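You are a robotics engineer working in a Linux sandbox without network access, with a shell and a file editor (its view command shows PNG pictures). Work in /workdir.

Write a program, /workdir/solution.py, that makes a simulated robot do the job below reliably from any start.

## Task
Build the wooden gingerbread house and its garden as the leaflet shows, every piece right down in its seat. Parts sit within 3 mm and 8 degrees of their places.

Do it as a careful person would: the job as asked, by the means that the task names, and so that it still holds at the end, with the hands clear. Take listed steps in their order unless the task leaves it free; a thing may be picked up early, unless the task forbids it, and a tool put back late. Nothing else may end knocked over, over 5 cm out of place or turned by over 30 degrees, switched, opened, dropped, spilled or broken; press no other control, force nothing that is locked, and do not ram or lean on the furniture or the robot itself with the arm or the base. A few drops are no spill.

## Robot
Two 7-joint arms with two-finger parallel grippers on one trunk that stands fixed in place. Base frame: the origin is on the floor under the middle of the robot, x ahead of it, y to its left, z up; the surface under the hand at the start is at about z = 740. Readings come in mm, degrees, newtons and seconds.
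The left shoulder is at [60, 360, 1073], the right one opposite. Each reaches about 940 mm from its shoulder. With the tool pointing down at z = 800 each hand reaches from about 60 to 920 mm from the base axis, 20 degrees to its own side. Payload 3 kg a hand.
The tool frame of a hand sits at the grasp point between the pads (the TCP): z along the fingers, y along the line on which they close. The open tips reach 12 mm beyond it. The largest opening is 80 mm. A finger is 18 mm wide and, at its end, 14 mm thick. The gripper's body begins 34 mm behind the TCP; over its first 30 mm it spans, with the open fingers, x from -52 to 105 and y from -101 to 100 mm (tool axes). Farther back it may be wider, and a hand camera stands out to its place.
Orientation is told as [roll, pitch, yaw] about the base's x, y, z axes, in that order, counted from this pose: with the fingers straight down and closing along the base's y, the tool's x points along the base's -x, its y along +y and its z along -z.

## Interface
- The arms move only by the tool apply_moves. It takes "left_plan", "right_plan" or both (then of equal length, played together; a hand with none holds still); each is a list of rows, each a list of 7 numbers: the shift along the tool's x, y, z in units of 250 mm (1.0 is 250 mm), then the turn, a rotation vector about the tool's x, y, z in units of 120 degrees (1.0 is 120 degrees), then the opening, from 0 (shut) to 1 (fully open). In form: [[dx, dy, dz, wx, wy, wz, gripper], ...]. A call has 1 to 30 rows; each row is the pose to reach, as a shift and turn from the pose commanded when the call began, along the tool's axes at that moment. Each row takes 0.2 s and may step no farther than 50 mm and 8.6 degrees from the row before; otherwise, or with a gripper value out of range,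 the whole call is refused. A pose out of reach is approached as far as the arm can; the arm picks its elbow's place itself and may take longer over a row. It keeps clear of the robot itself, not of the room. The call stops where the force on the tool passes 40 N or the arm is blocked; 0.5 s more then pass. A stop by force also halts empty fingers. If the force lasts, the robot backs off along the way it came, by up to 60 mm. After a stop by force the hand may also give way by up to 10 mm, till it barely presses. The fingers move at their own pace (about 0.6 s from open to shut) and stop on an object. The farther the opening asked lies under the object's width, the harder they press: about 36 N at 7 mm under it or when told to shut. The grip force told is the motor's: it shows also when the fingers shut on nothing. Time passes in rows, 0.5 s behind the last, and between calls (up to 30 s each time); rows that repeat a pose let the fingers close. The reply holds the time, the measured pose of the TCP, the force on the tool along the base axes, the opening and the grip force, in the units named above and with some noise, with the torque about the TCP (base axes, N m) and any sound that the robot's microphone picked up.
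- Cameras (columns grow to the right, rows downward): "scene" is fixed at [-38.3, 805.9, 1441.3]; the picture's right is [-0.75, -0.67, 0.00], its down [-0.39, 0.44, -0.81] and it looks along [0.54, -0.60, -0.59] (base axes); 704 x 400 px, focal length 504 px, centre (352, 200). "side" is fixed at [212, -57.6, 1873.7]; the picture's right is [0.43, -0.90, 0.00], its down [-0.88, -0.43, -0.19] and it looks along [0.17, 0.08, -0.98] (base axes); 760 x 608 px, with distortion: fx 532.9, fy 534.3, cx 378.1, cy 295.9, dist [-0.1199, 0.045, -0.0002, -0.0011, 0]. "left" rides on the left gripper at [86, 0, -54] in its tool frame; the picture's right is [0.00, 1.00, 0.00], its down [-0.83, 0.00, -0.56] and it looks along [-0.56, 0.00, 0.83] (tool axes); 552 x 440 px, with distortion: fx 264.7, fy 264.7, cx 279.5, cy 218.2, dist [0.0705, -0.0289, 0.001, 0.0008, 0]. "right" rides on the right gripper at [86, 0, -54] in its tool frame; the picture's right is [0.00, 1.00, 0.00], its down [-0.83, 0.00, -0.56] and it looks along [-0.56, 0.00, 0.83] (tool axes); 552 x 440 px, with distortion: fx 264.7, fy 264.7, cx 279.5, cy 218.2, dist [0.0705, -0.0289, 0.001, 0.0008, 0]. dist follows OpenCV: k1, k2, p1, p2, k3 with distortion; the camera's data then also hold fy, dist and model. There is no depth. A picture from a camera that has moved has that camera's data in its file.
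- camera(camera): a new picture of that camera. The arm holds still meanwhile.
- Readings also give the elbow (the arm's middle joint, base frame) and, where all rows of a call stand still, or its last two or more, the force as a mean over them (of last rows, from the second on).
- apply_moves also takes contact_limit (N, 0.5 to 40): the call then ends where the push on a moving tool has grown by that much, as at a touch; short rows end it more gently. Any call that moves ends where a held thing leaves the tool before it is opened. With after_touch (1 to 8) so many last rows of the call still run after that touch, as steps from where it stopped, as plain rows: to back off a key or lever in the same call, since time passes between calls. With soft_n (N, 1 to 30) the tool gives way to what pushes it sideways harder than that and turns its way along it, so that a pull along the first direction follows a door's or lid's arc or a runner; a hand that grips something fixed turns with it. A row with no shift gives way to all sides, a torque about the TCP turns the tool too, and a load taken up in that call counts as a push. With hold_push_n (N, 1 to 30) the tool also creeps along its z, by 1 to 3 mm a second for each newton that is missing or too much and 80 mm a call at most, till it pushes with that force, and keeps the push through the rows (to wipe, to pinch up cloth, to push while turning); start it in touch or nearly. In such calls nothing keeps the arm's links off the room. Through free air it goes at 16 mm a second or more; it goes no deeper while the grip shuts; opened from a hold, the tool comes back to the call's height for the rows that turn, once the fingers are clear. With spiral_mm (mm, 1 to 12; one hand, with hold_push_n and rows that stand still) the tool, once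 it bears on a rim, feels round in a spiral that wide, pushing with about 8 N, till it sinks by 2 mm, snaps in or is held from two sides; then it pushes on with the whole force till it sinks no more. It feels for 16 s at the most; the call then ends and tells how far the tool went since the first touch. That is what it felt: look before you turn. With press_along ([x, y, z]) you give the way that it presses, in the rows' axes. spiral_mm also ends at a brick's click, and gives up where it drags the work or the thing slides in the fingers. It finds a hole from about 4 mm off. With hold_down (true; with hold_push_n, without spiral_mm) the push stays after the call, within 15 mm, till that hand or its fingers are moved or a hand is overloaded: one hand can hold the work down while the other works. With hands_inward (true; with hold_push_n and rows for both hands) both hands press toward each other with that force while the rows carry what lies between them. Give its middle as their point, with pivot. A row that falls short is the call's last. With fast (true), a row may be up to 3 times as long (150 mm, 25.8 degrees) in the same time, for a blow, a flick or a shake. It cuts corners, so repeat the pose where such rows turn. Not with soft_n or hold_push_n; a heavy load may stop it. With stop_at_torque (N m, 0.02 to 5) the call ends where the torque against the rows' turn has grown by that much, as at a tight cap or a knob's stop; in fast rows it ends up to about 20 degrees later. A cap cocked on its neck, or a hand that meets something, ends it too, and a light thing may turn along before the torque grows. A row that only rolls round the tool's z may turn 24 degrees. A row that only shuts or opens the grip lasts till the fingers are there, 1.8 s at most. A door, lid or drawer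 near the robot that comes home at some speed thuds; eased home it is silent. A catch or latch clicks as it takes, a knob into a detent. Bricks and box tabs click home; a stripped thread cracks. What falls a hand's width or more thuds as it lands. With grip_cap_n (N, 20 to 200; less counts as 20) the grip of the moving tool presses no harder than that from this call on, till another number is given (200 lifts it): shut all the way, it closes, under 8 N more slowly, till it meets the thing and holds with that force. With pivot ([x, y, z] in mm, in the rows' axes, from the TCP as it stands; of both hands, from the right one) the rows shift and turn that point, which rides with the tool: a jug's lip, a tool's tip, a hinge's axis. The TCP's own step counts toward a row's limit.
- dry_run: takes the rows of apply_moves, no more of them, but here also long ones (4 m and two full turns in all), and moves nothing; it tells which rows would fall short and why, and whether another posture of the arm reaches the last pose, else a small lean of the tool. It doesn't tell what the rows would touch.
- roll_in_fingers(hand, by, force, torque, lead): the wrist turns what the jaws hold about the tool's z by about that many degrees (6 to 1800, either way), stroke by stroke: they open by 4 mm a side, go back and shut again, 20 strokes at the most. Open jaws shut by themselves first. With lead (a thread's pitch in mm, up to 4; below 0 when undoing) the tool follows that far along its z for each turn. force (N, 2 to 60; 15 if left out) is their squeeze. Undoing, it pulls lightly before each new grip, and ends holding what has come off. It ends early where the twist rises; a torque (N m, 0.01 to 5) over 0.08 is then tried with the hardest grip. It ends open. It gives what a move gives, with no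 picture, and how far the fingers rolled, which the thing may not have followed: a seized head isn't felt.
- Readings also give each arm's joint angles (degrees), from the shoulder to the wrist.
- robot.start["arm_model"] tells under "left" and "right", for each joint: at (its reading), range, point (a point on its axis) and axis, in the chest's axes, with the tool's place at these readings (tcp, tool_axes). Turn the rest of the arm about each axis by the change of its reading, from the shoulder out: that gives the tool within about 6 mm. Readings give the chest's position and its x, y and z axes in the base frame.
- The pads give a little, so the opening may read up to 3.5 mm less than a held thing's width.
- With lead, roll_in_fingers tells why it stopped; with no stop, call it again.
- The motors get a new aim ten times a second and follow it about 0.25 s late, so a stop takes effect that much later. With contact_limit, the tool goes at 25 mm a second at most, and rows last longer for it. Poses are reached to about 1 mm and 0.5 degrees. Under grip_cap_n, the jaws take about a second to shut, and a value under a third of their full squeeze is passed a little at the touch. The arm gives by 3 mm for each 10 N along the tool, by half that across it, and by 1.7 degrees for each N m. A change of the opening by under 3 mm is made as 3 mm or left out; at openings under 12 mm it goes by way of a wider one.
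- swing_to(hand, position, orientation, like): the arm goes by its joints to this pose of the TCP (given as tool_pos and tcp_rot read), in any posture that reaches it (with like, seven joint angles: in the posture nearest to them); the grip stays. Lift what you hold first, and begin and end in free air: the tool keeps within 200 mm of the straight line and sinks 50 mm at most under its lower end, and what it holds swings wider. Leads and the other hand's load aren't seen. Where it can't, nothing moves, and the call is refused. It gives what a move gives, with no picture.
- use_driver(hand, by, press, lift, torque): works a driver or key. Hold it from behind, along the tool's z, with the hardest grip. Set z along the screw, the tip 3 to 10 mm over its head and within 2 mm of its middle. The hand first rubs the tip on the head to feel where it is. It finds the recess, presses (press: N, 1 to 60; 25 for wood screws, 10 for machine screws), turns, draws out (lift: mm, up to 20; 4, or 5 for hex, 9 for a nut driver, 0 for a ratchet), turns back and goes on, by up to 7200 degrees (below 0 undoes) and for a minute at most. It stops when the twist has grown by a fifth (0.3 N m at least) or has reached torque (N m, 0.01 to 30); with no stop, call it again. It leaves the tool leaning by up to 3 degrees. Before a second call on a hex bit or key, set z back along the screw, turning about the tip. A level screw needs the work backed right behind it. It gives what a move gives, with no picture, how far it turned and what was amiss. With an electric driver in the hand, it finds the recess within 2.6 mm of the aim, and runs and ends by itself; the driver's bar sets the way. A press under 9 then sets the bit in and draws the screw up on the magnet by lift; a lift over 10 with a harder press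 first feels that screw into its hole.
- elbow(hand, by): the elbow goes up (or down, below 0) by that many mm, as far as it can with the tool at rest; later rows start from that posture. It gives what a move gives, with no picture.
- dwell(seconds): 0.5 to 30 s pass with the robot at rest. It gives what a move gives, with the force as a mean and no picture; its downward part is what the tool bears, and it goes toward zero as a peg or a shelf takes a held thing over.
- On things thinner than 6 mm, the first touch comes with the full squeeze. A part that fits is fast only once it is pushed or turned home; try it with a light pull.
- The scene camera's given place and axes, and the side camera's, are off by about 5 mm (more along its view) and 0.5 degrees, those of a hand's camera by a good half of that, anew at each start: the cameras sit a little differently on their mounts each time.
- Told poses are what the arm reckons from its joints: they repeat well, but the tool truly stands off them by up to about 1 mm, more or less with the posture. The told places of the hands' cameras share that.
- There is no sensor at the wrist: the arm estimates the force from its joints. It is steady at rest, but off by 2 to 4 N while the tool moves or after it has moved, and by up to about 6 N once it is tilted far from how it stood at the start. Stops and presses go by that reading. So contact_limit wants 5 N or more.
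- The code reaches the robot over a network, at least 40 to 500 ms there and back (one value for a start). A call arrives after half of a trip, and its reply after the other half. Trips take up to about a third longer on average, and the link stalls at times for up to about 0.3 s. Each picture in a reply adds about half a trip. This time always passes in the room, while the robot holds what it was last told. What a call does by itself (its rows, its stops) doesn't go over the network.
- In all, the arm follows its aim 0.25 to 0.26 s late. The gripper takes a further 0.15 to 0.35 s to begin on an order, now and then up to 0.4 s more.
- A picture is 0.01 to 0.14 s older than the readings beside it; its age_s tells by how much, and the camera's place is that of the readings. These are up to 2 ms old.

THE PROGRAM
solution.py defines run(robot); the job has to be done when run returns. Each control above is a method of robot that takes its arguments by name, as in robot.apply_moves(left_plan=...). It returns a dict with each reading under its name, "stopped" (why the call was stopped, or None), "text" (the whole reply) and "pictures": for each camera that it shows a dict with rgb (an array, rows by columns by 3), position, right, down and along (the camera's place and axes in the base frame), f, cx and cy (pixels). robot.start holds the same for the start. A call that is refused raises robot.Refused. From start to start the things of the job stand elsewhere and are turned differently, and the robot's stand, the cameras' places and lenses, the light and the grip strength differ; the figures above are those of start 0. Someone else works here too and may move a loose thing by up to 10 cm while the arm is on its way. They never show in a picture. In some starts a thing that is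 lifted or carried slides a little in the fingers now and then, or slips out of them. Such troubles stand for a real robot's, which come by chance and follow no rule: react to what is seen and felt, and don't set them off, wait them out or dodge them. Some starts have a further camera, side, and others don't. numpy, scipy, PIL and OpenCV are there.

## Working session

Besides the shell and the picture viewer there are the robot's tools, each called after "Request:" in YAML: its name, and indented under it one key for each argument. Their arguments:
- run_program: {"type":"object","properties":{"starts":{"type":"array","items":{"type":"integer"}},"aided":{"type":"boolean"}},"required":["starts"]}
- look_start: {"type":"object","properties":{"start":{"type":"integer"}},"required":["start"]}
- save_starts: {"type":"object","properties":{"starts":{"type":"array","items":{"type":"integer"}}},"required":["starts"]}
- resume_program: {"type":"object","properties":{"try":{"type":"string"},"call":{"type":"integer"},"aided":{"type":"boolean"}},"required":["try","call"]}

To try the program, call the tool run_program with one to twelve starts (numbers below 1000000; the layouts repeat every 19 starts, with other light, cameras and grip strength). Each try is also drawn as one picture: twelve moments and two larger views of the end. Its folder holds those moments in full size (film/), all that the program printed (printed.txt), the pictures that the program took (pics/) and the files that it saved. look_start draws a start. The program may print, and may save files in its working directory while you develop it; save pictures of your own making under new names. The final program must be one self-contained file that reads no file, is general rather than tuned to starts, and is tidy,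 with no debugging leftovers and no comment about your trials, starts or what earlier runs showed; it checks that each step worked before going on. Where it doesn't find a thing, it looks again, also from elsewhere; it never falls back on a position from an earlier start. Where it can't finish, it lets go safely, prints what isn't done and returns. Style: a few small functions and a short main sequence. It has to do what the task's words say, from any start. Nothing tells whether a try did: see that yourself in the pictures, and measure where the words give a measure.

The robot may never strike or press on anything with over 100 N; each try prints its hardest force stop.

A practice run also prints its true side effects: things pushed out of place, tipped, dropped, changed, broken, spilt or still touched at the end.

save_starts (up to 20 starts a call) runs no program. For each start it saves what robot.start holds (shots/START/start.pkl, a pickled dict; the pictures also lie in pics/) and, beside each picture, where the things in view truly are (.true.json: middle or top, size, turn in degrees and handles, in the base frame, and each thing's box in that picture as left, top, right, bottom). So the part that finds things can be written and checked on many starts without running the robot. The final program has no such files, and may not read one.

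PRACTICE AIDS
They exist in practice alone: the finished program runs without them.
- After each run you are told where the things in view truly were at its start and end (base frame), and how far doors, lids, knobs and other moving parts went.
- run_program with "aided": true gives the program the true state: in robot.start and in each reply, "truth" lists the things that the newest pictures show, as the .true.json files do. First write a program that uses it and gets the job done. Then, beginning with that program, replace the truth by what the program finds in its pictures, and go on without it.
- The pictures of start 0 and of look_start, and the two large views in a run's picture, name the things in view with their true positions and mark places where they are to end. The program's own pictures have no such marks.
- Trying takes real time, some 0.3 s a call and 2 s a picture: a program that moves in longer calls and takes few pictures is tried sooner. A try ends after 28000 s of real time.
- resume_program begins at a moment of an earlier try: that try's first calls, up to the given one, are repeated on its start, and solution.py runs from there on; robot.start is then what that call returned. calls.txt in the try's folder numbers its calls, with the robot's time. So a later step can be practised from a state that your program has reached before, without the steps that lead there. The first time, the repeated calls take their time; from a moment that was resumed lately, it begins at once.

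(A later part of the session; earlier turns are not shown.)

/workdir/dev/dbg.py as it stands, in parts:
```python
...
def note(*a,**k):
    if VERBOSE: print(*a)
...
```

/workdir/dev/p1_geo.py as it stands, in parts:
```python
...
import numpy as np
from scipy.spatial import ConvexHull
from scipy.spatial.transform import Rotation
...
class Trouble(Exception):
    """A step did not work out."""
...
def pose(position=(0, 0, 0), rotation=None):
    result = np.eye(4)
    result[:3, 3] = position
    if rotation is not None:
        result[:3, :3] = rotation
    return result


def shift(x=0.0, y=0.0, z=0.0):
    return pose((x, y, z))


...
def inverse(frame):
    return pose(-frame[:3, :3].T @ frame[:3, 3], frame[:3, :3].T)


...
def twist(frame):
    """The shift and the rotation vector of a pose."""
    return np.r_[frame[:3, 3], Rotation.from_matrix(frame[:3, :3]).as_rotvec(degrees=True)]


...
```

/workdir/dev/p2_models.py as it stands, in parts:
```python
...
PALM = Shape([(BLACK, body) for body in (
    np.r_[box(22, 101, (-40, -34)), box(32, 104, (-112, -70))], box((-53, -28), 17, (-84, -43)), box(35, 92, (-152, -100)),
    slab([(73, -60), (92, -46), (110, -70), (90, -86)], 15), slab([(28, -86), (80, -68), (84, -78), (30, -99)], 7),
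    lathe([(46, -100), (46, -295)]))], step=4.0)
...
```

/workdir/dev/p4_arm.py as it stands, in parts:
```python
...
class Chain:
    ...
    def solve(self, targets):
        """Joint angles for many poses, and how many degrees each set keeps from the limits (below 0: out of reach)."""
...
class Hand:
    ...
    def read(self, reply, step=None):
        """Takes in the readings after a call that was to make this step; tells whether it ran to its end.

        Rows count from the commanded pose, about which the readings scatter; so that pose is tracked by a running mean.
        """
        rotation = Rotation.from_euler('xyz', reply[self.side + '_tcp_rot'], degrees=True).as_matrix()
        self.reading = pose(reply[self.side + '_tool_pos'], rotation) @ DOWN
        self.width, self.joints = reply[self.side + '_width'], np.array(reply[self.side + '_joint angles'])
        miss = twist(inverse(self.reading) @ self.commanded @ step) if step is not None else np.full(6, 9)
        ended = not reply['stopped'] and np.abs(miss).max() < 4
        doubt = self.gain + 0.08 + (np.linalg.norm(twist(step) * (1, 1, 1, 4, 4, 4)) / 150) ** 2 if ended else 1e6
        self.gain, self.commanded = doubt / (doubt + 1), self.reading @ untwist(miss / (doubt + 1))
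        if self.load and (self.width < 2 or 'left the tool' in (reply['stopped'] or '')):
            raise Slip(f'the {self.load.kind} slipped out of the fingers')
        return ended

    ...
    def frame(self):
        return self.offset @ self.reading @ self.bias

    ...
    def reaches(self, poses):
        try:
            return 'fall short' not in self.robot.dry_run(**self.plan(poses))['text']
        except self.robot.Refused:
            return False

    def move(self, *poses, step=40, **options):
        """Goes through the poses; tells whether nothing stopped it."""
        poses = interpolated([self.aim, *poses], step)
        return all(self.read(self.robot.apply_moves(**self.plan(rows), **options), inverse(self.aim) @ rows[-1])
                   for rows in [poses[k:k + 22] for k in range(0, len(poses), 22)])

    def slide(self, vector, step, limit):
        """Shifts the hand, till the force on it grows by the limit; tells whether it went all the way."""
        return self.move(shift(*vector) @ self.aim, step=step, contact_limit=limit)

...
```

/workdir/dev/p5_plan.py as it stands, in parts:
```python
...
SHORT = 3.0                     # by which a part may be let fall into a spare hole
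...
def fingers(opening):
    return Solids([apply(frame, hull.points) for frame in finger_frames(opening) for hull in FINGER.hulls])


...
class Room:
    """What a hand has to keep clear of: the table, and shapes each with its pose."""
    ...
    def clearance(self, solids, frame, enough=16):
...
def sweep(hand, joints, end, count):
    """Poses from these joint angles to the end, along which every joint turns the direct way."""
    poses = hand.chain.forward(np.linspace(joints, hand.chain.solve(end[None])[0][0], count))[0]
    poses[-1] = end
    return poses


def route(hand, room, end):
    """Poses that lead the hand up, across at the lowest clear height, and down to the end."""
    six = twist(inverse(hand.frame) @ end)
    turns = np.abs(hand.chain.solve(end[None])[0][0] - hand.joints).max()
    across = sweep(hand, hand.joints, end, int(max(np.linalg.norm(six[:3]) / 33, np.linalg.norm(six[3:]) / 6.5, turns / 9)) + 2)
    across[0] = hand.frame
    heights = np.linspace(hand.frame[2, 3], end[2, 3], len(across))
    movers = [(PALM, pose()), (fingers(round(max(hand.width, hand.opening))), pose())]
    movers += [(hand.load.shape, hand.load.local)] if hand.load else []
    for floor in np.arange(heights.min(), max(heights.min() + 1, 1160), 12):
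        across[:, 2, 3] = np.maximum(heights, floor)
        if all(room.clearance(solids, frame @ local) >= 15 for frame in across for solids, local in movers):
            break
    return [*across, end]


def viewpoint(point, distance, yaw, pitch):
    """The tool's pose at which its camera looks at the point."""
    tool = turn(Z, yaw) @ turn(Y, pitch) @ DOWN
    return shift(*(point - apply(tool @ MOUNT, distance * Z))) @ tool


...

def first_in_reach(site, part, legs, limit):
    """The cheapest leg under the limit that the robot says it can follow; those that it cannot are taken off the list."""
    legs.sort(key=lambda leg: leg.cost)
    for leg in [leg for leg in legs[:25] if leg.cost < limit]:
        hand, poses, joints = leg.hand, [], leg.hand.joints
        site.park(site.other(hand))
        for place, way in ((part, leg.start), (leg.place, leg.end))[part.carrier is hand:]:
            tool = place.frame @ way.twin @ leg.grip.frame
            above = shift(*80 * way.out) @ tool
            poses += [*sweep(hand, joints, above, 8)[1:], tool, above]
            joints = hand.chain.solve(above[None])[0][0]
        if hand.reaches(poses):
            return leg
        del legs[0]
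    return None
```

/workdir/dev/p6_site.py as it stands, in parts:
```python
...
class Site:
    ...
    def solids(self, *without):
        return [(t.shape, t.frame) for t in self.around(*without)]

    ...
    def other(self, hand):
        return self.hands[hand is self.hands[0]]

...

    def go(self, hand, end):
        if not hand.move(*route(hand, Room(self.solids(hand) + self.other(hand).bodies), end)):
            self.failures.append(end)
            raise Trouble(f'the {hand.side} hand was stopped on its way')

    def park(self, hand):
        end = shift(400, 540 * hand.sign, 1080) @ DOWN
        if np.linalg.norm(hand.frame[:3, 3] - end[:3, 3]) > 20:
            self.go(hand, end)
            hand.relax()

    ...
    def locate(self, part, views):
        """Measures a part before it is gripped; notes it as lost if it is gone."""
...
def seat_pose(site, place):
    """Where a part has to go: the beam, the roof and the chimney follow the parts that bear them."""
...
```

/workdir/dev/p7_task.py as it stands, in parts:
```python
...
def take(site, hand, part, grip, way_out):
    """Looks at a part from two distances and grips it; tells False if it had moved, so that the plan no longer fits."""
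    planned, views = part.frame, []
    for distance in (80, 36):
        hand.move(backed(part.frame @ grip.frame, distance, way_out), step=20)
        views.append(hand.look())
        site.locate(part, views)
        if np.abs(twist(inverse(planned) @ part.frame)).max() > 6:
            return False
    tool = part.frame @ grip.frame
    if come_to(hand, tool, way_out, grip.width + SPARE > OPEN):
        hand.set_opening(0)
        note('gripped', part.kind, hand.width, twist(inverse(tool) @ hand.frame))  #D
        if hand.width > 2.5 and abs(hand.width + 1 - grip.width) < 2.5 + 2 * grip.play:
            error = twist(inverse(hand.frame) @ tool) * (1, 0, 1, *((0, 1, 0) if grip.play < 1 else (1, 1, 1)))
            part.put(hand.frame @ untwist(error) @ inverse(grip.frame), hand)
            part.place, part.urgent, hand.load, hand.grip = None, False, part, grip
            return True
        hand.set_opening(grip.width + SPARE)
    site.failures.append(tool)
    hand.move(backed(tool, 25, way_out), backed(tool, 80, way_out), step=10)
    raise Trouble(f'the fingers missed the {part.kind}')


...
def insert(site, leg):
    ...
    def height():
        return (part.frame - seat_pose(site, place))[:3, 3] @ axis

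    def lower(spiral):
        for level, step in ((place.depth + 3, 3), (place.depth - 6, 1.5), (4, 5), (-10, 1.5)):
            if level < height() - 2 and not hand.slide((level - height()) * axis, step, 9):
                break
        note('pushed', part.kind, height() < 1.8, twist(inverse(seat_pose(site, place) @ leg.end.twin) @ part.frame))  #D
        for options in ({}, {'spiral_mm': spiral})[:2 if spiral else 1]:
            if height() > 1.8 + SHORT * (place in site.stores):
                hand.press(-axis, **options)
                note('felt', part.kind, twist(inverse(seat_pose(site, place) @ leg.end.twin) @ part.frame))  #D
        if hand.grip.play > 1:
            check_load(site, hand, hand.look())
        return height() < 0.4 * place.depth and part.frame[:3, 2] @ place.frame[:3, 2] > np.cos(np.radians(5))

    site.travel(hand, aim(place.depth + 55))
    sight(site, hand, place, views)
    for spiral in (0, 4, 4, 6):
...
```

Request:
run_program:
  starts: [10]

```text
start 10: the program ran to its end; ended at 45 s after 68 calls; force stops 0; side effects: none; picture: runs/014_start10/film.png
truly, at the start (base frame, mm): snowy base board middle [542.0, 90.0, 749.0], turned 176.0 degrees; grooved corner post middle [548.0, -125.0, 787.0], turned -90.0 degrees; grooved corner post middle [548.0, -185.0, 787.0], turned -90.0 degrees; grooved corner post middle [548.0, -245.0, 787.0], turned -90.0 degrees; grooved corner post middle [548.0, -305.0, 787.0], turned -90.0 degrees; window wall middle [530.0, 385.0, 788.0], turned -126.0 degrees; window wall middle [570.0, 356.0, 788.0], turned -126.0 degrees; door gable middle [611.0, 327.0, 809.0], turned -126.0 degrees; door gable middle [651.0, 297.0, 809.0], turned -126.0 degrees;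 white ridge beam middle [349.0, 59.0, 753.0], turned 173.0 degrees; roof panel middle [384.0, 295.0, 756.0], turned 55.0 degrees; roof panel middle [423.0, 554.0, 756.0], turned -138.0 degrees; red chimney middle [513.0, -383.0, 751.0], turned -149.0 degrees; wooden lollipop middle [618.0, -165.0, 791.0], turned -90.0 degrees; wooden lollipop middle [618.0, -265.0, 791.0], turned -90.0 degrees; wooden gumdrop middle [340.0, 161.0, 756.0], turned 15.0 degrees
truly, at the end (base frame, mm): snowy base board middle [542.0, 90.0, 749.0], turned 176.0 degrees; grooved corner post middle [548.0, -125.0, 787.0], turned -90.0 degrees; grooved corner post middle [548.0, -185.0, 787.0], turned -90.0 degrees; grooved corner post middle [548.0, -245.0, 787.0], turned -90.0 degrees; grooved corner post middle [548.0, -305.0, 787.0], turned -90.0 degrees; window wall middle [530.0, 385.0, 788.0], turned -126.0 degrees; window wall middle [570.0, 356.0, 788.0], turned -126.0 degrees; door gable middle [611.0, 327.0, 809.0], turned -126.0 degrees; door gable middle [651.0, 297.0, 809.0], turned -126.0 degrees; white ridge beam middle [349.0, 59.0, 753.0], turned 173.0 degrees; roof panel middle [384.0, 295.0, 756.0], turned 55.0 degrees; roof panel middle [423.0, 554.0, 756.0], turned -138.0 degrees; red chimney middle [513.0, -383.0, 751.0], turned -149.0 degrees; wooden lollipop middle [618.0, -165.0, 791.0], turned -90.0 degrees; wooden lollipop middle [618.0, -265.0, 791.0], turned -90.0 degrees; wooden gumdrop middle [340.0, 161.0, 756.0], turned 15.0 degrees
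(400, -540, 1080) [-11. -30. -15. 146.  -8.  63. -21.] [-33.9, -362.9, 1386.0]  ok ARM ok ok ok ok x ARM x
(330, -540, 1300) [-13. -40. -12. 120.  -8.  99. -23.] [-81.1, -346.1, 1367.0]  ok ARM ok ok ok ok x ARM x
(250, -600, 1300) [-52. -41.   0. 122.  -0. 100. -52.] [-32.0, -245.0, 1364.9]  ok ARM ok ok ok ok x ARM x
(250, -640, 1150) [-52. -41.  -3. 144.  -2.  76. -54.] [-32.0, -250.1, 1366.0]  ok ARM ok ok ok ok x ARM x
(200, -560, 1400) [-51. -42.  -2. 106.  -1. 116. -53.] [-36.0, -243.1, 1362.0]  ok ARM ok ok ok ok x ARM x
(400, -600, 1350) [-48. -20.   9.  98.   3. 102. -39.] [47.8, -326.2, 1398.2]  ok ARM ok ok ok ok x ARM x
```

```bash
cd /workdir/dev; python - <<'E'
def sub(f,a,b):
    s=open(f).read(); assert s.count(a)==1,(f,a,s.count(a)); open(f,'w').write(s.replace(a,b))
def between(f,a,b,new):
    s=open(f).read(); i=s.index(a); j=s.index(b,i) if b else len(s); open(f,'w').write(s[:i]+new+s[j:])
between('p5_plan.py','def route(','def viewpoint','''def route(hand, room, end, load=None, start=None):
    """Poses that lead the hand to the end, with its load (a shape and its pose) over whatever stands on the way."""
    start, joints = (hand.frame, hand.joints) if start is None else (start, hand.chain.solve(start[None])[0][0])
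    six, turns = twist(inverse(start) @ end), np.abs(hand.chain.solve(end[None])[0][0] - joints).max()
    across = sweep(hand, joints, end, int(max(np.linalg.norm(six[:3]) / 33, np.linalg.norm(six[3:]) / 6.5, turns / 9)) + 2)
    across[0] = start
    across[:, 2, 3] = np.linspace(start[2, 3], end[2, 3], len(across))
    movers = [(PALM, pose()), (fingers(round(max(hand.width, hand.opening))), pose())] + [load] * bool(load)
    heights = maximum_filter1d([frame[2, 3] + next(
        (lift for lift in np.arange(0, 1170 - frame[2, 3], 12)
         if all(room.clearance(solids, shift(z=lift) @ frame @ local) >= 15 for solids, local in movers)), 0) for frame in across], 3)
    across[:, 2, 3] = np.minimum(np.maximum.accumulate(heights), np.maximum.accumulate(heights[::-1])[::-1])
    return [*across, end]


''')
sub('p1_geo.py','from scipy.spatial import ConvexHull','from scipy.ndimage import maximum_filter1d\nfrom scipy.spatial import ConvexHull')
between('p5_plan.py','def first_in_reach',None,'''def first_in_reach(site, part, legs, limit):
    """The cheapest leg under the limit that the robot says it can follow; those that it cannot are taken off the list."""
    legs.sort(key=lambda leg: leg.cost)
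    for leg in [leg for leg in legs[:25] if leg.cost < limit]:
        hand, poses, room = leg.hand, [], Room(site.solids(part))
        site.park(site.other(hand))
        for place, way, load in ((part, leg.start, None), (leg.place, leg.end, (part.shape, inverse(leg.grip.frame))))[part.carrier is hand:]:
            tool = place.frame @ way.twin @ leg.grip.frame
            above = shift(*(max(place.depth, 25) + 55) * way.out) @ tool
            across = route(hand, room, above, load, poses[-1] if poses else None)[:-1]
            poses += [across[k] for k in np.linspace(0, len(across) - 1, 10).astype(int)] + [tool, above]
        if hand.reaches(poses):
            return leg
        del legs[0]
    return None


''')
between('p6_site.py','    def go(self','    def park','''    def go(self, hand, end):
        room, load = Room(self.solids(hand) + self.other(hand).bodies), hand.load and (hand.load.shape, hand.load.local)
        if not hand.move(*route(hand, room, end, load)) and (hand.stopped or not hand.move(*route(hand, room, end, load))):
            self.failures.append(end)
            raise Trouble(f'the {hand.side} hand was stopped on its way')

''')
sub('p4_arm.py','''        ended = not reply['stopped'] and np.abs(miss).max() < 4
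''','''        self.stopped = reply['stopped'] or ''
        ended = not self.stopped and np.abs(miss).max() < 4
''')
sub('p4_arm.py',"in (reply['stopped'] or '')):","in self.stopped):")
sub('p7_task.py','''        site.locate(part, views)
        if np.abs(twist(inverse(planned) @ part.frame)).max() > 6:
            return False
''','''        site.locate(part, views[-1:])
        if np.abs(twist(inverse(planned) @ part.frame)).max() > 6:
            return False
    site.locate(part, views)
''')
between('p7_task.py','    def lower(spiral):','        if hand.grip.play > 1:','''    def lower(spiral):
        for press in (None, {}, {'spiral_mm': spiral})[:3 if spiral else 2]:
            if height() < 1.8 + SHORT * (place in site.stores):
                break
            before = height()
            if press is not None:
                hand.press(-axis, **press)
                note('felt', part.kind, twist(inverse(seat_pose(site, place) @ leg.end.twin) @ part.frame))  #D
            for level, step in ((place.depth + 3, 3), (place.depth - 6, 1.5), (4, 5), (-10, 1.5)):
                if press is not None and not 1.8 < height() < before - 2:
                    break
                if level < height() - 2 and not hand.slide((level - height()) * axis, step, 9):
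                    break
            if press is None: note('pushed', part.kind, height() < 1.8, twist(inverse(seat_pose(site, place) @ leg.end.twin) @ part.frame))  #D
''')
E
grep -n "def lower" -A22 p7_task.py | head -40
```

```text
129:    def lower(spiral):
130-        for press in (None, {}, {'spiral_mm': spiral})[:3 if spiral else 2]:
131-            if height() < 1.8 + SHORT * (place in site.stores):
132-                break
133-            before = height()
134-            if press is not None:
135-                hand.press(-axis, **press)
136-                note('felt', part.kind, twist(inverse(seat_pose(site, place) @ leg.end.twin) @ part.frame))  #D
137-            for level, step in ((place.depth + 3, 3), (place.depth - 6, 1.5), (4, 5), (-10, 1.5)):
138-                if press is not None and not 1.8 < height() < before - 2:
139-                    break
140-                if level < height() - 2 and not hand.slide((level - height()) * axis, step, 9):
141-                    break
142-            if press is None: note('pushed', part.kind, height() < 1.8, twist(inverse(seat_pose(site, place) @ leg.end.twin) @ part.frame))  #D
143-        if hand.grip.play > 1:
144-            check_load(site, hand, hand.look())
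145-        return height() < 0.4 * place.depth and part.frame[:3, 2] @ place.frame[:3, 2] > np.cos(np.radians(5))
146-
147-    site.travel(hand, aim(place.depth + 55))
148-    sight(site, hand, place, views)
149-    for spiral in (0, 4, 4, 6):
150-        hand.move(aim(place.depth + 12), step=15)
151-        sight(site, hand, place, views)
```

```bash
cd /workdir/dev; ls -la; wc -l p*.py d_debug.py; cat build.sh; ls ../runs 2>/dev/null | tail -20
```

```text
total 384
drwxr-xr-x 4 agent agent  4096 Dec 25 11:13 .
drwxr-xr-x 7 agent agent  4096 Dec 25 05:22 ..
-rw-r--r-- 1 agent agent  1853 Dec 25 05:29 ba0.py
-rw-r--r-- 1 agent agent  1408 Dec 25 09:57 bench.py
-rw-r--r-- 1 agent agent  1027 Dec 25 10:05 brief.py
-rwxr-xr-x 1 agent agent   422 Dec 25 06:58 build.sh
-rw-r--r-- 1 agent agent  1477 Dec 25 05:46 cal0.pkl
-rw-r--r-- 1 agent agent  2456 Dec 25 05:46 cal0.py
-rw-r--r-- 1 agent agent  2789 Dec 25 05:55 cal1.pkl
-rw-r--r-- 1 agent agent  1909 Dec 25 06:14 cal2.pkl
-rw-r--r-- 1 agent agent  4775 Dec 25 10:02 d_debug.py
-rw-r--r-- 1 agent agent  4090 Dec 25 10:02 dbg.py
-rwxr-xr-x 1 agent agent   318 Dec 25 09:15 lg.sh
-rw-r--r-- 1 agent agent  2279 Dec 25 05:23 lib0.py
-rw-r--r-- 1 agent agent  1323 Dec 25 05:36 meas.py
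-rw-r--r-- 1 agent agent  1595 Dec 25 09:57 mkbench.py
-rw-r--r-- 1 agent agent   886 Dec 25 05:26 mont.py
drwxr-xr-x 2 agent agent  4096 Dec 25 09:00 old1
drwxr-xr-x 2 agent agent  4096 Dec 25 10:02 old2
-rw-r--r-- 1 agent agent   575 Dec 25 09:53 ov2.py
-rw-r--r-- 1 agent agent   647 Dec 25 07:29 ovs.py
-rw-r--r-- 1 agent agent  9399 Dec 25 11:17 p1_geo.py
-rw-r--r-- 1 agent agent  8008 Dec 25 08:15 p2_models.py
-rw-r--r-- 1 agent agent 20159 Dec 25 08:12 p3_vision.py
-rw-r--r-- 1 agent agent  8517 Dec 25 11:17 p4_arm.py
-rw-r--r-- 1 agent agent 23302 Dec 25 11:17 p5_plan.py
-rw-r--r-- 1 agent agent 19001 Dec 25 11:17 p6_site.py
-rw-r--r-- 1 agent agent 17121 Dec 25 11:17 p7_task.py
-rwxr-xr-x 1 agent agent   271 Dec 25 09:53 seg.sh
-rw-r--r-- 1 agent agent   354 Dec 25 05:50 t1.py
-rw-r--r-- 1 agent agent  1037 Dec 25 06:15 t10.py
-rw-r--r-- 1 agent agent  1423 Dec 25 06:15 t11.py
-rw-r--r-- 1 agent agent  1879 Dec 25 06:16 t12.py
-rw-r--r-- 1 agent agent  2091 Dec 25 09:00 t13.py
-rw-r--r-- 1 agent agent   475 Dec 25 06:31 t14.py
-rw-r--r-- 1 agent agent   668 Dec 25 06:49 t15.py
-rw-r--r-- 1 agent agent  1689 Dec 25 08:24 t16.py
-rw-r--r-- 1 agent agent   545 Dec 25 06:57 t17.py
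-rw-r--r-- 1 agent agent  1005 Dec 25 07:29 t18.py
-rw-r--r-- 1 agent agent   515 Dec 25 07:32 t19.py
-rw-r--r-- 1 agent agent  1660 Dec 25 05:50 t2.py
-rw-r--r-- 1 agent agent  1295 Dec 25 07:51 t20.py
-rw-r--r-- 1 agent agent   452 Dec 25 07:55 t21.py
-rw-r--r-- 1 agent agent  1455 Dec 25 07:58 t22.py
-rw-r--r-- 1 agent agent  1022 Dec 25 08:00 t23.py
-rw-r--r-- 1 agent agent   526 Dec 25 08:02 t24.py
-rw-r--r-- 1 agent agent  1348 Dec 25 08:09 t25.py
-rw-r--r-- 1 agent agent  1312 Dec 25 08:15 t26.py
-rw-r--r-- 1 agent agent   623 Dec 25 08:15 t27.py
-rw-r--r-- 1 agent agent   580 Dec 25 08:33 t28.py
-rw-r--r-- 1 agent agent  1476 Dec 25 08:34 t29.py
-rw-r--r-- 1 agent agent   328 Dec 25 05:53 t3.py
-rw-r--r-- 1 agent agent   702 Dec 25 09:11 t30.py
-rw-r--r-- 1 agent agent   658 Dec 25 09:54 t31.py
-rw-r--r-- 1 agent agent  2425 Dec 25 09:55 t32.py
-rw-r--r-- 1 agent agent  1110 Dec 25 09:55 t33.py
-rw-r--r-- 1 agent agent  1751 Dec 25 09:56 t34.py
-rw-r--r-- 1 agent agent  1409 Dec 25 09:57 t35.py
-rw-r--r-- 1 agent agent   211 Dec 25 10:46 t36.py
-rw-r--r-- 1 agent agent   357 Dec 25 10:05 t37.py
-rw-r--r-- 1 agent agent   800 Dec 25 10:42 t38.py
-rw-r--r-- 1 agent agent   603 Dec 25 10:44 t39.py
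-rw-r--r-- 1 agent agent   742 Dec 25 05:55 t4.py
-rw-r--r-- 1 agent agent   594 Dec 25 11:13 t40.py
-rw-r--r-- 1 agent agent  1839 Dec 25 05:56 t5.py
-rw-r--r-- 1 agent agent  1732 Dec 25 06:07 t6.py
-rw-r--r-- 1 agent agent  3003 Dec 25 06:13 t7.py
-rw-r--r-- 1 agent agent   603 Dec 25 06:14 t8.py
-rw-r--r-- 1 agent agent  1004 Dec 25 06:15 t9.py
-rw-r--r-- 1 agent agent   922 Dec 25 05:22 tri.py
-rw-r--r-- 1 agent agent  1115 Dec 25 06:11 x_cal.py
-rw-r--r-- 1 agent agent  1037 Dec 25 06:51 x_reach.py
   219 p1_geo.py
   150 p2_models.py
   342 p3_vision.py
   158 p4_arm.py
   414 p5_plan.py
   340 p6_site.py
   357 p7_task.py
    71 d_debug.py
  2051 total
#!/bin/bash
# ./build.sh -> debug build; ./build.sh final -> tidy build
cd /workdir/dev
if [ "$1" = final ]; then cat p[1-9]_*.py | grep -v '#D$' > ../solution.py; else cat p[1-9]_*.py d_debug.py > ../solution.py; fi
if [ "$1" = resume ]; then echo "RESUME = '$(base64 -w0 ../runs/$2/state$(printf %04d $3).pkl)'" >> ../solution.py; fi
python -c "import ast;ast.parse(open('../solution.py').read())"; wc -l ../solution.py
007_start1
008_start7
009_start1
009_start2
009_start3
009_start4
009_start5
009_start6
010_start3
010_start4
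011_start3
011_start4
011_start5
012_start3
012_start5
013_start10
013_start7
013_start8
013_start9
014_start10
```

```bash
cd /workdir/dev; cat p1_geo.py p2_models.py
```

```text
"""Builds the wooden gingerbread house and its garden in the leaflet's order.

Lengths are in mm and angles in degrees; poses are 4 x 4 matrices in the base frame unless named otherwise.
"""
import collections
import contextlib
import copy
import dataclasses
import functools
import itertools

import cv2
import numpy as np
from scipy.ndimage import maximum_filter1d
from scipy.spatial import ConvexHull
from scipy.spatial.transform import Rotation

X, Y, Z = np.eye(3)
RANDOM = np.random.default_rng(0)


class Trouble(Exception):
    """A step did not work out."""


class Slip(Trouble):
    """A held part is no longer in the fingers."""


# ---------------------------------------------------------------- poses and solids

def pose(position=(0, 0, 0), rotation=None):
    result = np.eye(4)
    result[:3, 3] = position
    if rotation is not None:
        result[:3, :3] = rotation
    return result


def shift(x=0.0, y=0.0, z=0.0):
    return pose((x, y, z))


def turn(axis, degrees):
    return pose(rotation=cv2.Rodrigues(np.radians(degrees) * np.asarray(axis, float))[0])


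def inverse(frame):
    return pose(-frame[:3, :3].T @ frame[:3, 3], frame[:3, :3].T)


def apply(frame, points):
    return points @ frame[:3, :3].T + frame[:3, 3]


def twist(frame):
    """The shift and the rotation vector of a pose."""
    return np.r_[frame[:3, 3], Rotation.from_matrix(frame[:3, :3]).as_rotvec(degrees=True)]


def untwist(six):
    return shift(*six[:3]) @ turn(six[3:], 1)


def unit(vectors):
    return vectors / (np.linalg.norm(vectors, axis=-1, keepdims=True) + 1e-12)


def dot(a, b):
    return np.einsum('...i,...i->...', a, b)


def box(xs, ys, zs):
    return np.array(list(itertools.product(*[(-s, s) if np.isscalar(s) else s for s in (xs, ys, zs)])), float)


def slab(outline, half=3.0):
    """A plate with this outline in x and z."""
    return np.array([(x, y, z) for x, z in outline for y in (-half, half)], float)


def circle(x, y, radius, corners=24):
    angles = np.arange(corners) * 2 * np.pi / corners
    return np.c_[x + radius * np.cos(angles), y + radius * np.sin(angles)]


def rectangle(x, y, half_x, half_y):
    return np.array([(-1, -1), (1, -1), (1, 1), (-1, 1)]) * (half_x, half_y) + (x, y)


def lathe(profile):
    return np.array([(*point, z) for radius, z in profile for point in circle(0, 0, radius)])


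def dome(radius, foot, top):
    return lathe([(radius, foot)] + [(radius * np.cos(a), top - radius + radius * np.sin(a))
                                     for a in np.radians([0, 18, 36, 54, 72, 86])])


def peg(half_x, half_y, length, chamfer=1.0):
    return np.r_[box(half_x, half_y, (chamfer - length, 0)), box(half_x - chamfer, half_y - chamfer, (-length, 0))]


class Solids:
    """A union of convex bodies, each given by its corners."""

    def __init__(self, bodies):
        self.hulls = [ConvexHull(corners) for corners in bodies]
        planes = [np.unique(hull.equations.round(5) + 0.0, axis=0) for hull in self.hulls]
        self.planes = np.concatenate(planes)
        self.first = np.cumsum([0] + [len(p) for p in planes[:-1]])
        self.corners = np.concatenate([hull.points[hull.vertices] for hull in self.hulls])
        self.middle = (self.corners.min(0) + self.corners.max(0)) / 2
        self.radius = np.linalg.norm(self.corners - self.middle, axis=1).max()

    def distances(self, points):
        """Each point's distance from each body, below zero inside."""
        return np.maximum.reduceat(points @ self.planes[:, :3].T + self.planes[:, 3], self.first, axis=1)

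    def entry(self, eye, points, margin=-0.15):
        """After what share of the way from the eye to each point these bodies, grown by the margin, are met; else 1."""
        rays = points - eye
        share = np.clip(dot(self.middle - eye, rays) / dot(rays, rays), 0, 1)
        near = np.linalg.norm(eye + rays * share[:, None] - self.middle, axis=1) < self.radius + 3
        rate = rays[near] @ self.planes[:, :3].T + 1e-9
        cross = -(self.planes[:, :3] @ eye + self.planes[:, 3] - margin) / rate
        enter = np.maximum.reduceat(np.where(rate < 0, cross, 0), self.first, axis=1)
        leave = np.minimum.reduceat(np.where(rate > 0, cross, 1), self.first, axis=1)
        result = np.ones(len(points))
        result[near] = np.where(enter < leave, enter, 1).min(1, initial=1)
        return result


class Shape(Solids):
    """Coloured bodies and the marks on them, with points spread over their faces and edges.

    A mark is (frame, outline, sign): an anticlockwise outline in that frame's x-y plane, with
    sign 1 where its inside is the lighter and -1 where it is the darker.
    """

    def __init__(self, bodies, marks=(), step=2.0):
        super().__init__([corners for _, corners in bodies])
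        self.step = step
        faces = [self._face_points(k, colour) for k, (colour, _) in enumerate(bodies)]
        self.points, self.normals, self.colours = map(np.concatenate, zip(*faces))
        edges = [self._edge_points(k) for k in range(len(bodies))] + [self._mark_points(*mark) for mark in marks]
        self.edges, self.tangents, self.left, self.right, self.signs = map(np.concatenate, zip(*edges))
        self.steps, self.colour = np.full(len(self.edges), step), np.bincount(self.colours).argmax()
        self.cloud = np.r_[self.corners, self.edges[self.signs == 0], self.points]
        self.cloud = self.cloud[np.unique(np.round(self.cloud / 3), axis=0, return_index=True)[1]]

    def resting(self, down):
        """The pose in which the shape rests on the plane z = 0 with about this side down."""
        centre = np.average([hull.points.mean(0) for hull in self.hulls], 0, [hull.volume for hull in self.hulls])
        planes = ConvexHull(self.corners).equations
        depths = -(planes[:, :3] @ centre + planes[:, 3])
        face = np.argmax(planes[:, :3] @ down / depths)
        rotation = Rotation.align_vectors([-Z], [planes[face, :3]])[0].as_matrix()
        return pose(depths[face] * Z - rotation @ centre, rotation)

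    def marks_near(self, point, radius):
        """This shape with no edges but those of the marks round that point."""
        result, keep = copy.copy(self), (self.signs != 0) & (np.linalg.norm(self.edges - point, axis=1) < radius)
        for name in ('edges', 'tangents', 'left', 'right', 'signs', 'steps'):
            setattr(result, name, getattr(self, name)[keep])
        return result

    def _others(self, k, points):
        return np.delete(self.distances(points), k, axis=1).min(1, initial=9)

    def _face_points(self, k, colour):
        hull = self.hulls[k]
        triangles = hull.points[hull.simplices]
        areas = np.linalg.norm(np.cross(triangles[:, 1] - triangles[:, 0], triangles[:, 2] - triangles[:, 0]), axis=1)
        faces = RANDOM.choice(len(areas), int(hull.area / (2 * self.step) ** 2) + 1, p=areas / areas.sum())
        points = np.einsum('nk,nki->ni', RANDOM.dirichlet([1, 1, 1], len(faces)), triangles[faces])
        normals = hull.equations[faces, :3]
        keep = self._others(k, points + 0.1 * normals) > 0
        return points[keep], normals[keep], np.full(keep.sum(), colour)

    def _along(self, a, b):
        count = max(1, round(np.linalg.norm(b - a) / self.step))
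        return [(a + (b - a) * (i + 0.5) / count, unit(b - a)) for i in range(count)]

    def _edge_points(self, k):
        hull, rows = self.hulls[k], []
        for face, (corners, neighbours) in enumerate(zip(hull.simplices, hull.neighbors)):
            for opposite, other in enumerate(neighbours):
                left, right = hull.equations[[face, other], :3]
                if other > face and left @ right < 0.9999:
                    rows += [(*sample, left, right) for sample in self._along(*hull.points[np.delete(corners, opposite)])]
        points, tangents, left, right = map(np.array, zip(*rows))
        keep = self._others(k, points) > -0.05
        for face, other in ((left, right), (right, left)):
            beyond = points + 0.3 * unit(other - face * dot(face, other)[:, None])
            keep &= (self._others(k, beyond - 0.1 * face) > 0) | (self._others(k, beyond + 0.1 * face) < 0)
        return points[keep], tangents[keep], left[keep], right[keep], np.zeros(keep.sum())

    def _mark_points(self, frame, outline, sign):
        corners = apply(frame, np.c_[outline, np.zeros(len(outline))])
        rows = [sample for a, b in zip(corners, np.roll(corners, -1, 0)) for sample in self._along(a, b)]
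        points, tangents = map(np.array, zip(*rows))
        normals = np.tile(frame[:3, 2], (len(points), 1))
        return points, tangents, normals, normals, np.full(len(points), float(sign))


class Assembly(Shape):
    """Shapes that move as one, each given with its pose in the whole."""

    def __init__(self, members):
        Solids.__init__(self, [apply(frame, hull.points) for shape, frame in members for hull in shape.hulls])
        self.colour = members[0][0].colour
        for names, carry in ((('points', 'edges', 'cloud'), apply),
                             (('normals', 'tangents', 'left', 'right'), lambda frame, rows: rows @ frame[:3, :3].T),
                             (('colours', 'signs', 'steps'), lambda frame, rows: rows)):
            for name in names:
                setattr(self, name, np.concatenate([carry(frame, getattr(shape, name)) for shape, frame in members]))


# ---------------------------------------------------------------- the kit

TABLE_Z = 740.0
DECK = 18.0                     # thickness of the base board, the tray and the rack
SLOPE = 35.0                    # of the roof
WHITE, WOOD, BROWN, ICED, RED, PINK, GREEN, BLACK = range(8)
CHROMAS = np.array([(0.2, -0.21, 0.1), (0.36, -0.46, 0.1), (0.6, -0.62, 0.16), (0.44, -0.32, 0.17),
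                    (1.1, -0.27, 0.32), (0.7, 0.0, 0.3), (-0.55, -0.55, 0.32)])    # log r/g, log b/g against the table; spread
HALF_TURNS = [turn(Z, a) for a in (0, 180)]
QUARTER_TURNS = [turn(Z, a) for a in (0, 90, 180, 270)]
FACES = [turn(Z, a) @ shift(y=-3) @ turn(X, 90) for a in (0, 180)]


def mirrored(corners):
    return [corners, corners * (-1, 1, 1)]


def post_shape():
    column = np.r_[box((3.4, 10), (3.4, 10), (0, 68.5)), box((4.9, 10), (4.9, 10), (0, 70))]
    return Shape([(WHITE, box(5, 5, (0, 70))), (WHITE, peg(6, 6, 12))]
                 + [(WHITE, apply(quarter, column)) for quarter in QUARTER_TURNS])


def wall_shape():
    plate = slab([(-37.5, 0), (37.5, 0), (39.5, 2), (39.5, 86), (-39.5, 86), (-39.5, 2)])
    dots = [circle(x, z, 2.4, 8) for x in np.arange(-4, 5) * 7.0 for z in (7.5, 77)]
    return Shape([(BROWN, plate)], [(face, mark, 1) for face in FACES for mark in dots + [rectangle(0, 45, 19.8, 17.4)]])


def gable_shape():
    bodies = [slab([(-47.5, 0), (47.5, 0), (49.5, 2), (49.5, 72), (-49.5, 72), (-49.5, 2)]), box(7.4, 3, (72, 119.3))]
    bodies += mirrored(slab([(7.4, 72), (86.6, 72), (7.4, 127.5)]))
    bodies += mirrored(slab([(77.6, 72), (90, 72), (90, 81.2), (83.1, 86), (77.6, 78.3)]))
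    dots = [circle(side * (14.1 + 7.05 * k), 117.5 - 4.93 * k, 2.4, 8) for k in range(9) for side in (-1, 1)]
    dots += [circle(0, 84.5, 12.2), circle(-30, 30, 4, 12), circle(30, 30, 4, 12)]
    return Shape([(BROWN, body) for body in bodies], [(face, mark, 1) for face in FACES for mark in dots])


def beam_shape():
    keel = np.r_[box(7, 41.5, (-3, 0)), box(7, 39.5, (-6, 0))]
    return Shape([(WHITE, box(7, 60, (0, 20))), (WHITE, keel)], [(shift(z=20), rectangle(0, 0, 3.85, 3.85), -1)])


def roof_shape():
    keel = np.r_[box(30, 41.5, (-3, 0)), box(30, 39.5, (-6, 0))]
    rings = [(shift(z=6), circle(x, y, radius, 16), sign) for x in np.arange(-31.5, 32, 21) for y in range(-50, 51, 20)
             for radius, sign in ((9.5, 1), (8.1, -1))]
    return Shape([(ICED, box(42, 60, (0, 6))), (ICED, keel), (RED, dome(9, 6, 26))], rings, 2.5)


def chimney_shape():
    cap = np.array([(*point, z) for x, y in rectangle(0, 0, 10, 10) for radius, z in ((1.2, 28), (2, 29.2), (2, 33.8), (1.2, 35))
                    for point in circle(x, y, radius, 8)])
    return Shape([(RED, box(10, 10, (0, 28))), (WHITE, cap), (WHITE, peg(3.5, 3.5, 11))], step=1.5)


def lollipop_shape():
    disc = apply(shift(z=63) @ turn(X, 90), lathe([(17, -5), (17, 5)]))
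    return Shape([(PINK, disc), (WHITE, box(3.5, 3.5, (0, 47))), (WHITE, peg(3.5, 3.5, 12))], step=1.5)


def gumdrop_shape():
    body = lathe([(8.9, 0), (8.9, 11.8), (8.1, 14.6), (6.9, 17), (4.7, 18.9), (2.2, 20.2)])
    return Shape([(GREEN, body), (WOOD, lathe([(2.9, -12), (3.85, -11), (3.85, 0)]))], step=1.5)


def fence_shape():
    pickets = [slab([(x - 5.5, 16), (x + 5.5, 16), (x + 5.5, 28), (x, 34), (x - 5.5, 28)]) for x in (-22.5, -7.5, 7.5, 22.5)]
    return Shape([(RED, body) for body in [box(28, 3, (0, 16)), peg(20, 3, 12)] + pickets], step=1.5)


def deck_shape(colour, outline, holes):
    plate = np.array([(*point, z) for point in outline for z in (-DECK, 0)])
    return Shape([(colour, plate)], [(pose(), hole, -1) for hole in holes], 3.0)


HOLES = {'post': rectangle(0, 0, 6.35, 6.35), 'lollipop': rectangle(0, 0, 3.85, 3.85),
         'chimney': rectangle(0, 0, 3.85, 3.85), 'gumdrop': circle(0, 0, 4.35, 12), 'fence': rectangle(0, 0, 20.35, 3.35),
         'wall': rectangle(0, 0, 39.85, 3.35), 'gable': rectangle(0, 0, 49.85, 3.35)}
ROOF_SEAT = shift(7.4, 0, 127.5) @ turn(Y, SLOPE) @ shift(x=43.2)
SEATS = {      # on the base board, in the leaflet's order; the garden lies toward -y
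    'post': [shift(x, y) for y in (80, -10) for x in (-55, 55)],
    'wall': [shift(x, 35) @ turn(Z, 90) for x in (-55, 55)],
    'gable': [shift(0, y) for y in (80, -10)],
    'beam': [shift(0, 35, 119.3)],
    'roof': [shift(0, 35) @ half @ ROOF_SEAT for half in HALF_TURNS],
    'chimney': [shift(0, 35, 139.3)],
    'lollipop': [shift(x, -45) for x in (-106, 106)],
    'gumdrop': [shift(x, y) for y in (-47, -83) for x in (-27, 27)],
    'fence': [shift(x, -87) for x in (-88, 88)]}
TRAY_SEATS = {'post': [shift(x, 35) for x in (-90, -30, 30, 90)], 'lollipop': [shift(x, 105) for x in (-50, 50)],
              'fence': [shift(x, -35) for x in (-75, 75)], 'chimney': [shift(0, -35)],
              'gumdrop': [shift(x, -105) for x in (-90, -30, 30, 90)]}
RACK_SEATS = {'wall': [shift(0, y, -13) for y in (-75, -25)], 'gable': [shift(0, y, -13) for y in (25, 75)]}


def holes(seats, kinds):
    return [HOLES[kind] + seat[:2, 3] for kind in kinds for seat in seats[kind]]


def board_shape():
    outline = np.concatenate([circle(x, y, 12) for x, y in rectangle(0, 0, 118, 93)])
    return deck_shape(WHITE, outline, holes(SEATS, ('post', 'lollipop', 'gumdrop', 'fence')))


def leaflet_shape():
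    return Shape([(WHITE, apply(turn(X, 60), box(210, (0, 297), (-1, 0)))), (WHITE, box(210, (4, 190), (0, 2)))], step=6.0)


SHAPES = {'post': post_shape(), 'wall': wall_shape(), 'gable': gable_shape(), 'beam': beam_shape(), 'roof': roof_shape(),
          'chimney': chimney_shape(), 'lollipop': lollipop_shape(), 'gumdrop': gumdrop_shape(), 'fence': fence_shape(),
          'board': board_shape(), 'leaflet': leaflet_shape(),
          'tray': deck_shape(WOOD, rectangle(0, 0, 120, 135), holes(TRAY_SEATS, TRAY_SEATS)),
          'rack': deck_shape(WOOD, rectangle(0, 0, 62.5, 100), holes(RACK_SEATS, RACK_SEATS))}
STOCK = {'board': [], 'tray': [(kind, seat) for kind in ('post', 'lollipop', 'fence') for seat in TRAY_SEATS[kind]],
         'rack': [(kind, seat) for kind in RACK_SEATS for seat in RACK_SEATS[kind]]}      # what each deck holds at first
FIXTURES = ('tray', 'rack', 'board', 'leaflet')
SYMMETRIES = {**dict.fromkeys(SEATS, HALF_TURNS), 'post': QUARTER_TURNS, 'chimney': QUARTER_TURNS,
              'gumdrop': [turn(Z, a) for a in range(0, 360, 10)]}
DOWN_SIDES = {**dict.fromkeys(('wall', 'gable', 'lollipop', 'fence'), [Y]),
              **dict.fromkeys(('post', 'beam', 'chimney'), [-Z, X, Z]),
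              'gumdrop': [-Z, X], 'roof': [-Z, Z + 0.5 * X, Z + 0.35 * Y]}
RESTS = {**{kind: np.array([SHAPES[kind].resting(side) for side in sides]) for kind, sides in DOWN_SIDES.items()},
         **dict.fromkeys(STOCK, shift(z=DECK)[None]), 'leaflet': pose()[None]}


# ---------------------------------------------------------------- the hand

OPEN = 80.0
DOWN = turn(Y, 180)             # the tool frame with the fingers straight down
MOUNT = shift(86, 0, -54) @ turn(Y, -34.2) @ turn(Z, 90)        # the hand's camera in the tool frame, as told
FINGER = Shape([(BLACK, box(9.3, (0, 14), (-7, 12))),
                (BLACK, np.r_[box(9.5, (8, 14), (-7, 0)), box(11, (12, 26), (-36, -22))])])
PALM = Shape([(BLACK, body) for body in (
    np.r_[box(22, 101, (-40, -34)), box(32, 104, (-112, -70))], box((-53, -28), 17, (-84, -43)), box(35, 92, (-152, -100)),
    slab([(73, -60), (92, -46), (110, -70), (90, -86)], 15), slab([(28, -86), (80, -68), (84, -78), (30, -99)], 7),
    lathe([(46, -100), (46, -295)]))], step=4.0)
WRIST = Solids([lathe([(30, -58), (58, -30), (65, 0), (58, 30), (30, 58)])[::3]])
PALM_FACE = Solids([box(22, 101, (-40, -34))])
PADS = Shape([(BLACK, apply(half, box(8.8, (39.8, 49), (-4.8, 9.9)))) for half in HALF_TURNS], step=1.0)       # when open


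def finger_frames(width):
    return [half @ shift(y=width / 2) for half in HALF_TURNS]


def hand_bodies(width):
    return [(PALM, pose())] + [(FINGER, frame) for frame in finger_frames(width)]
```

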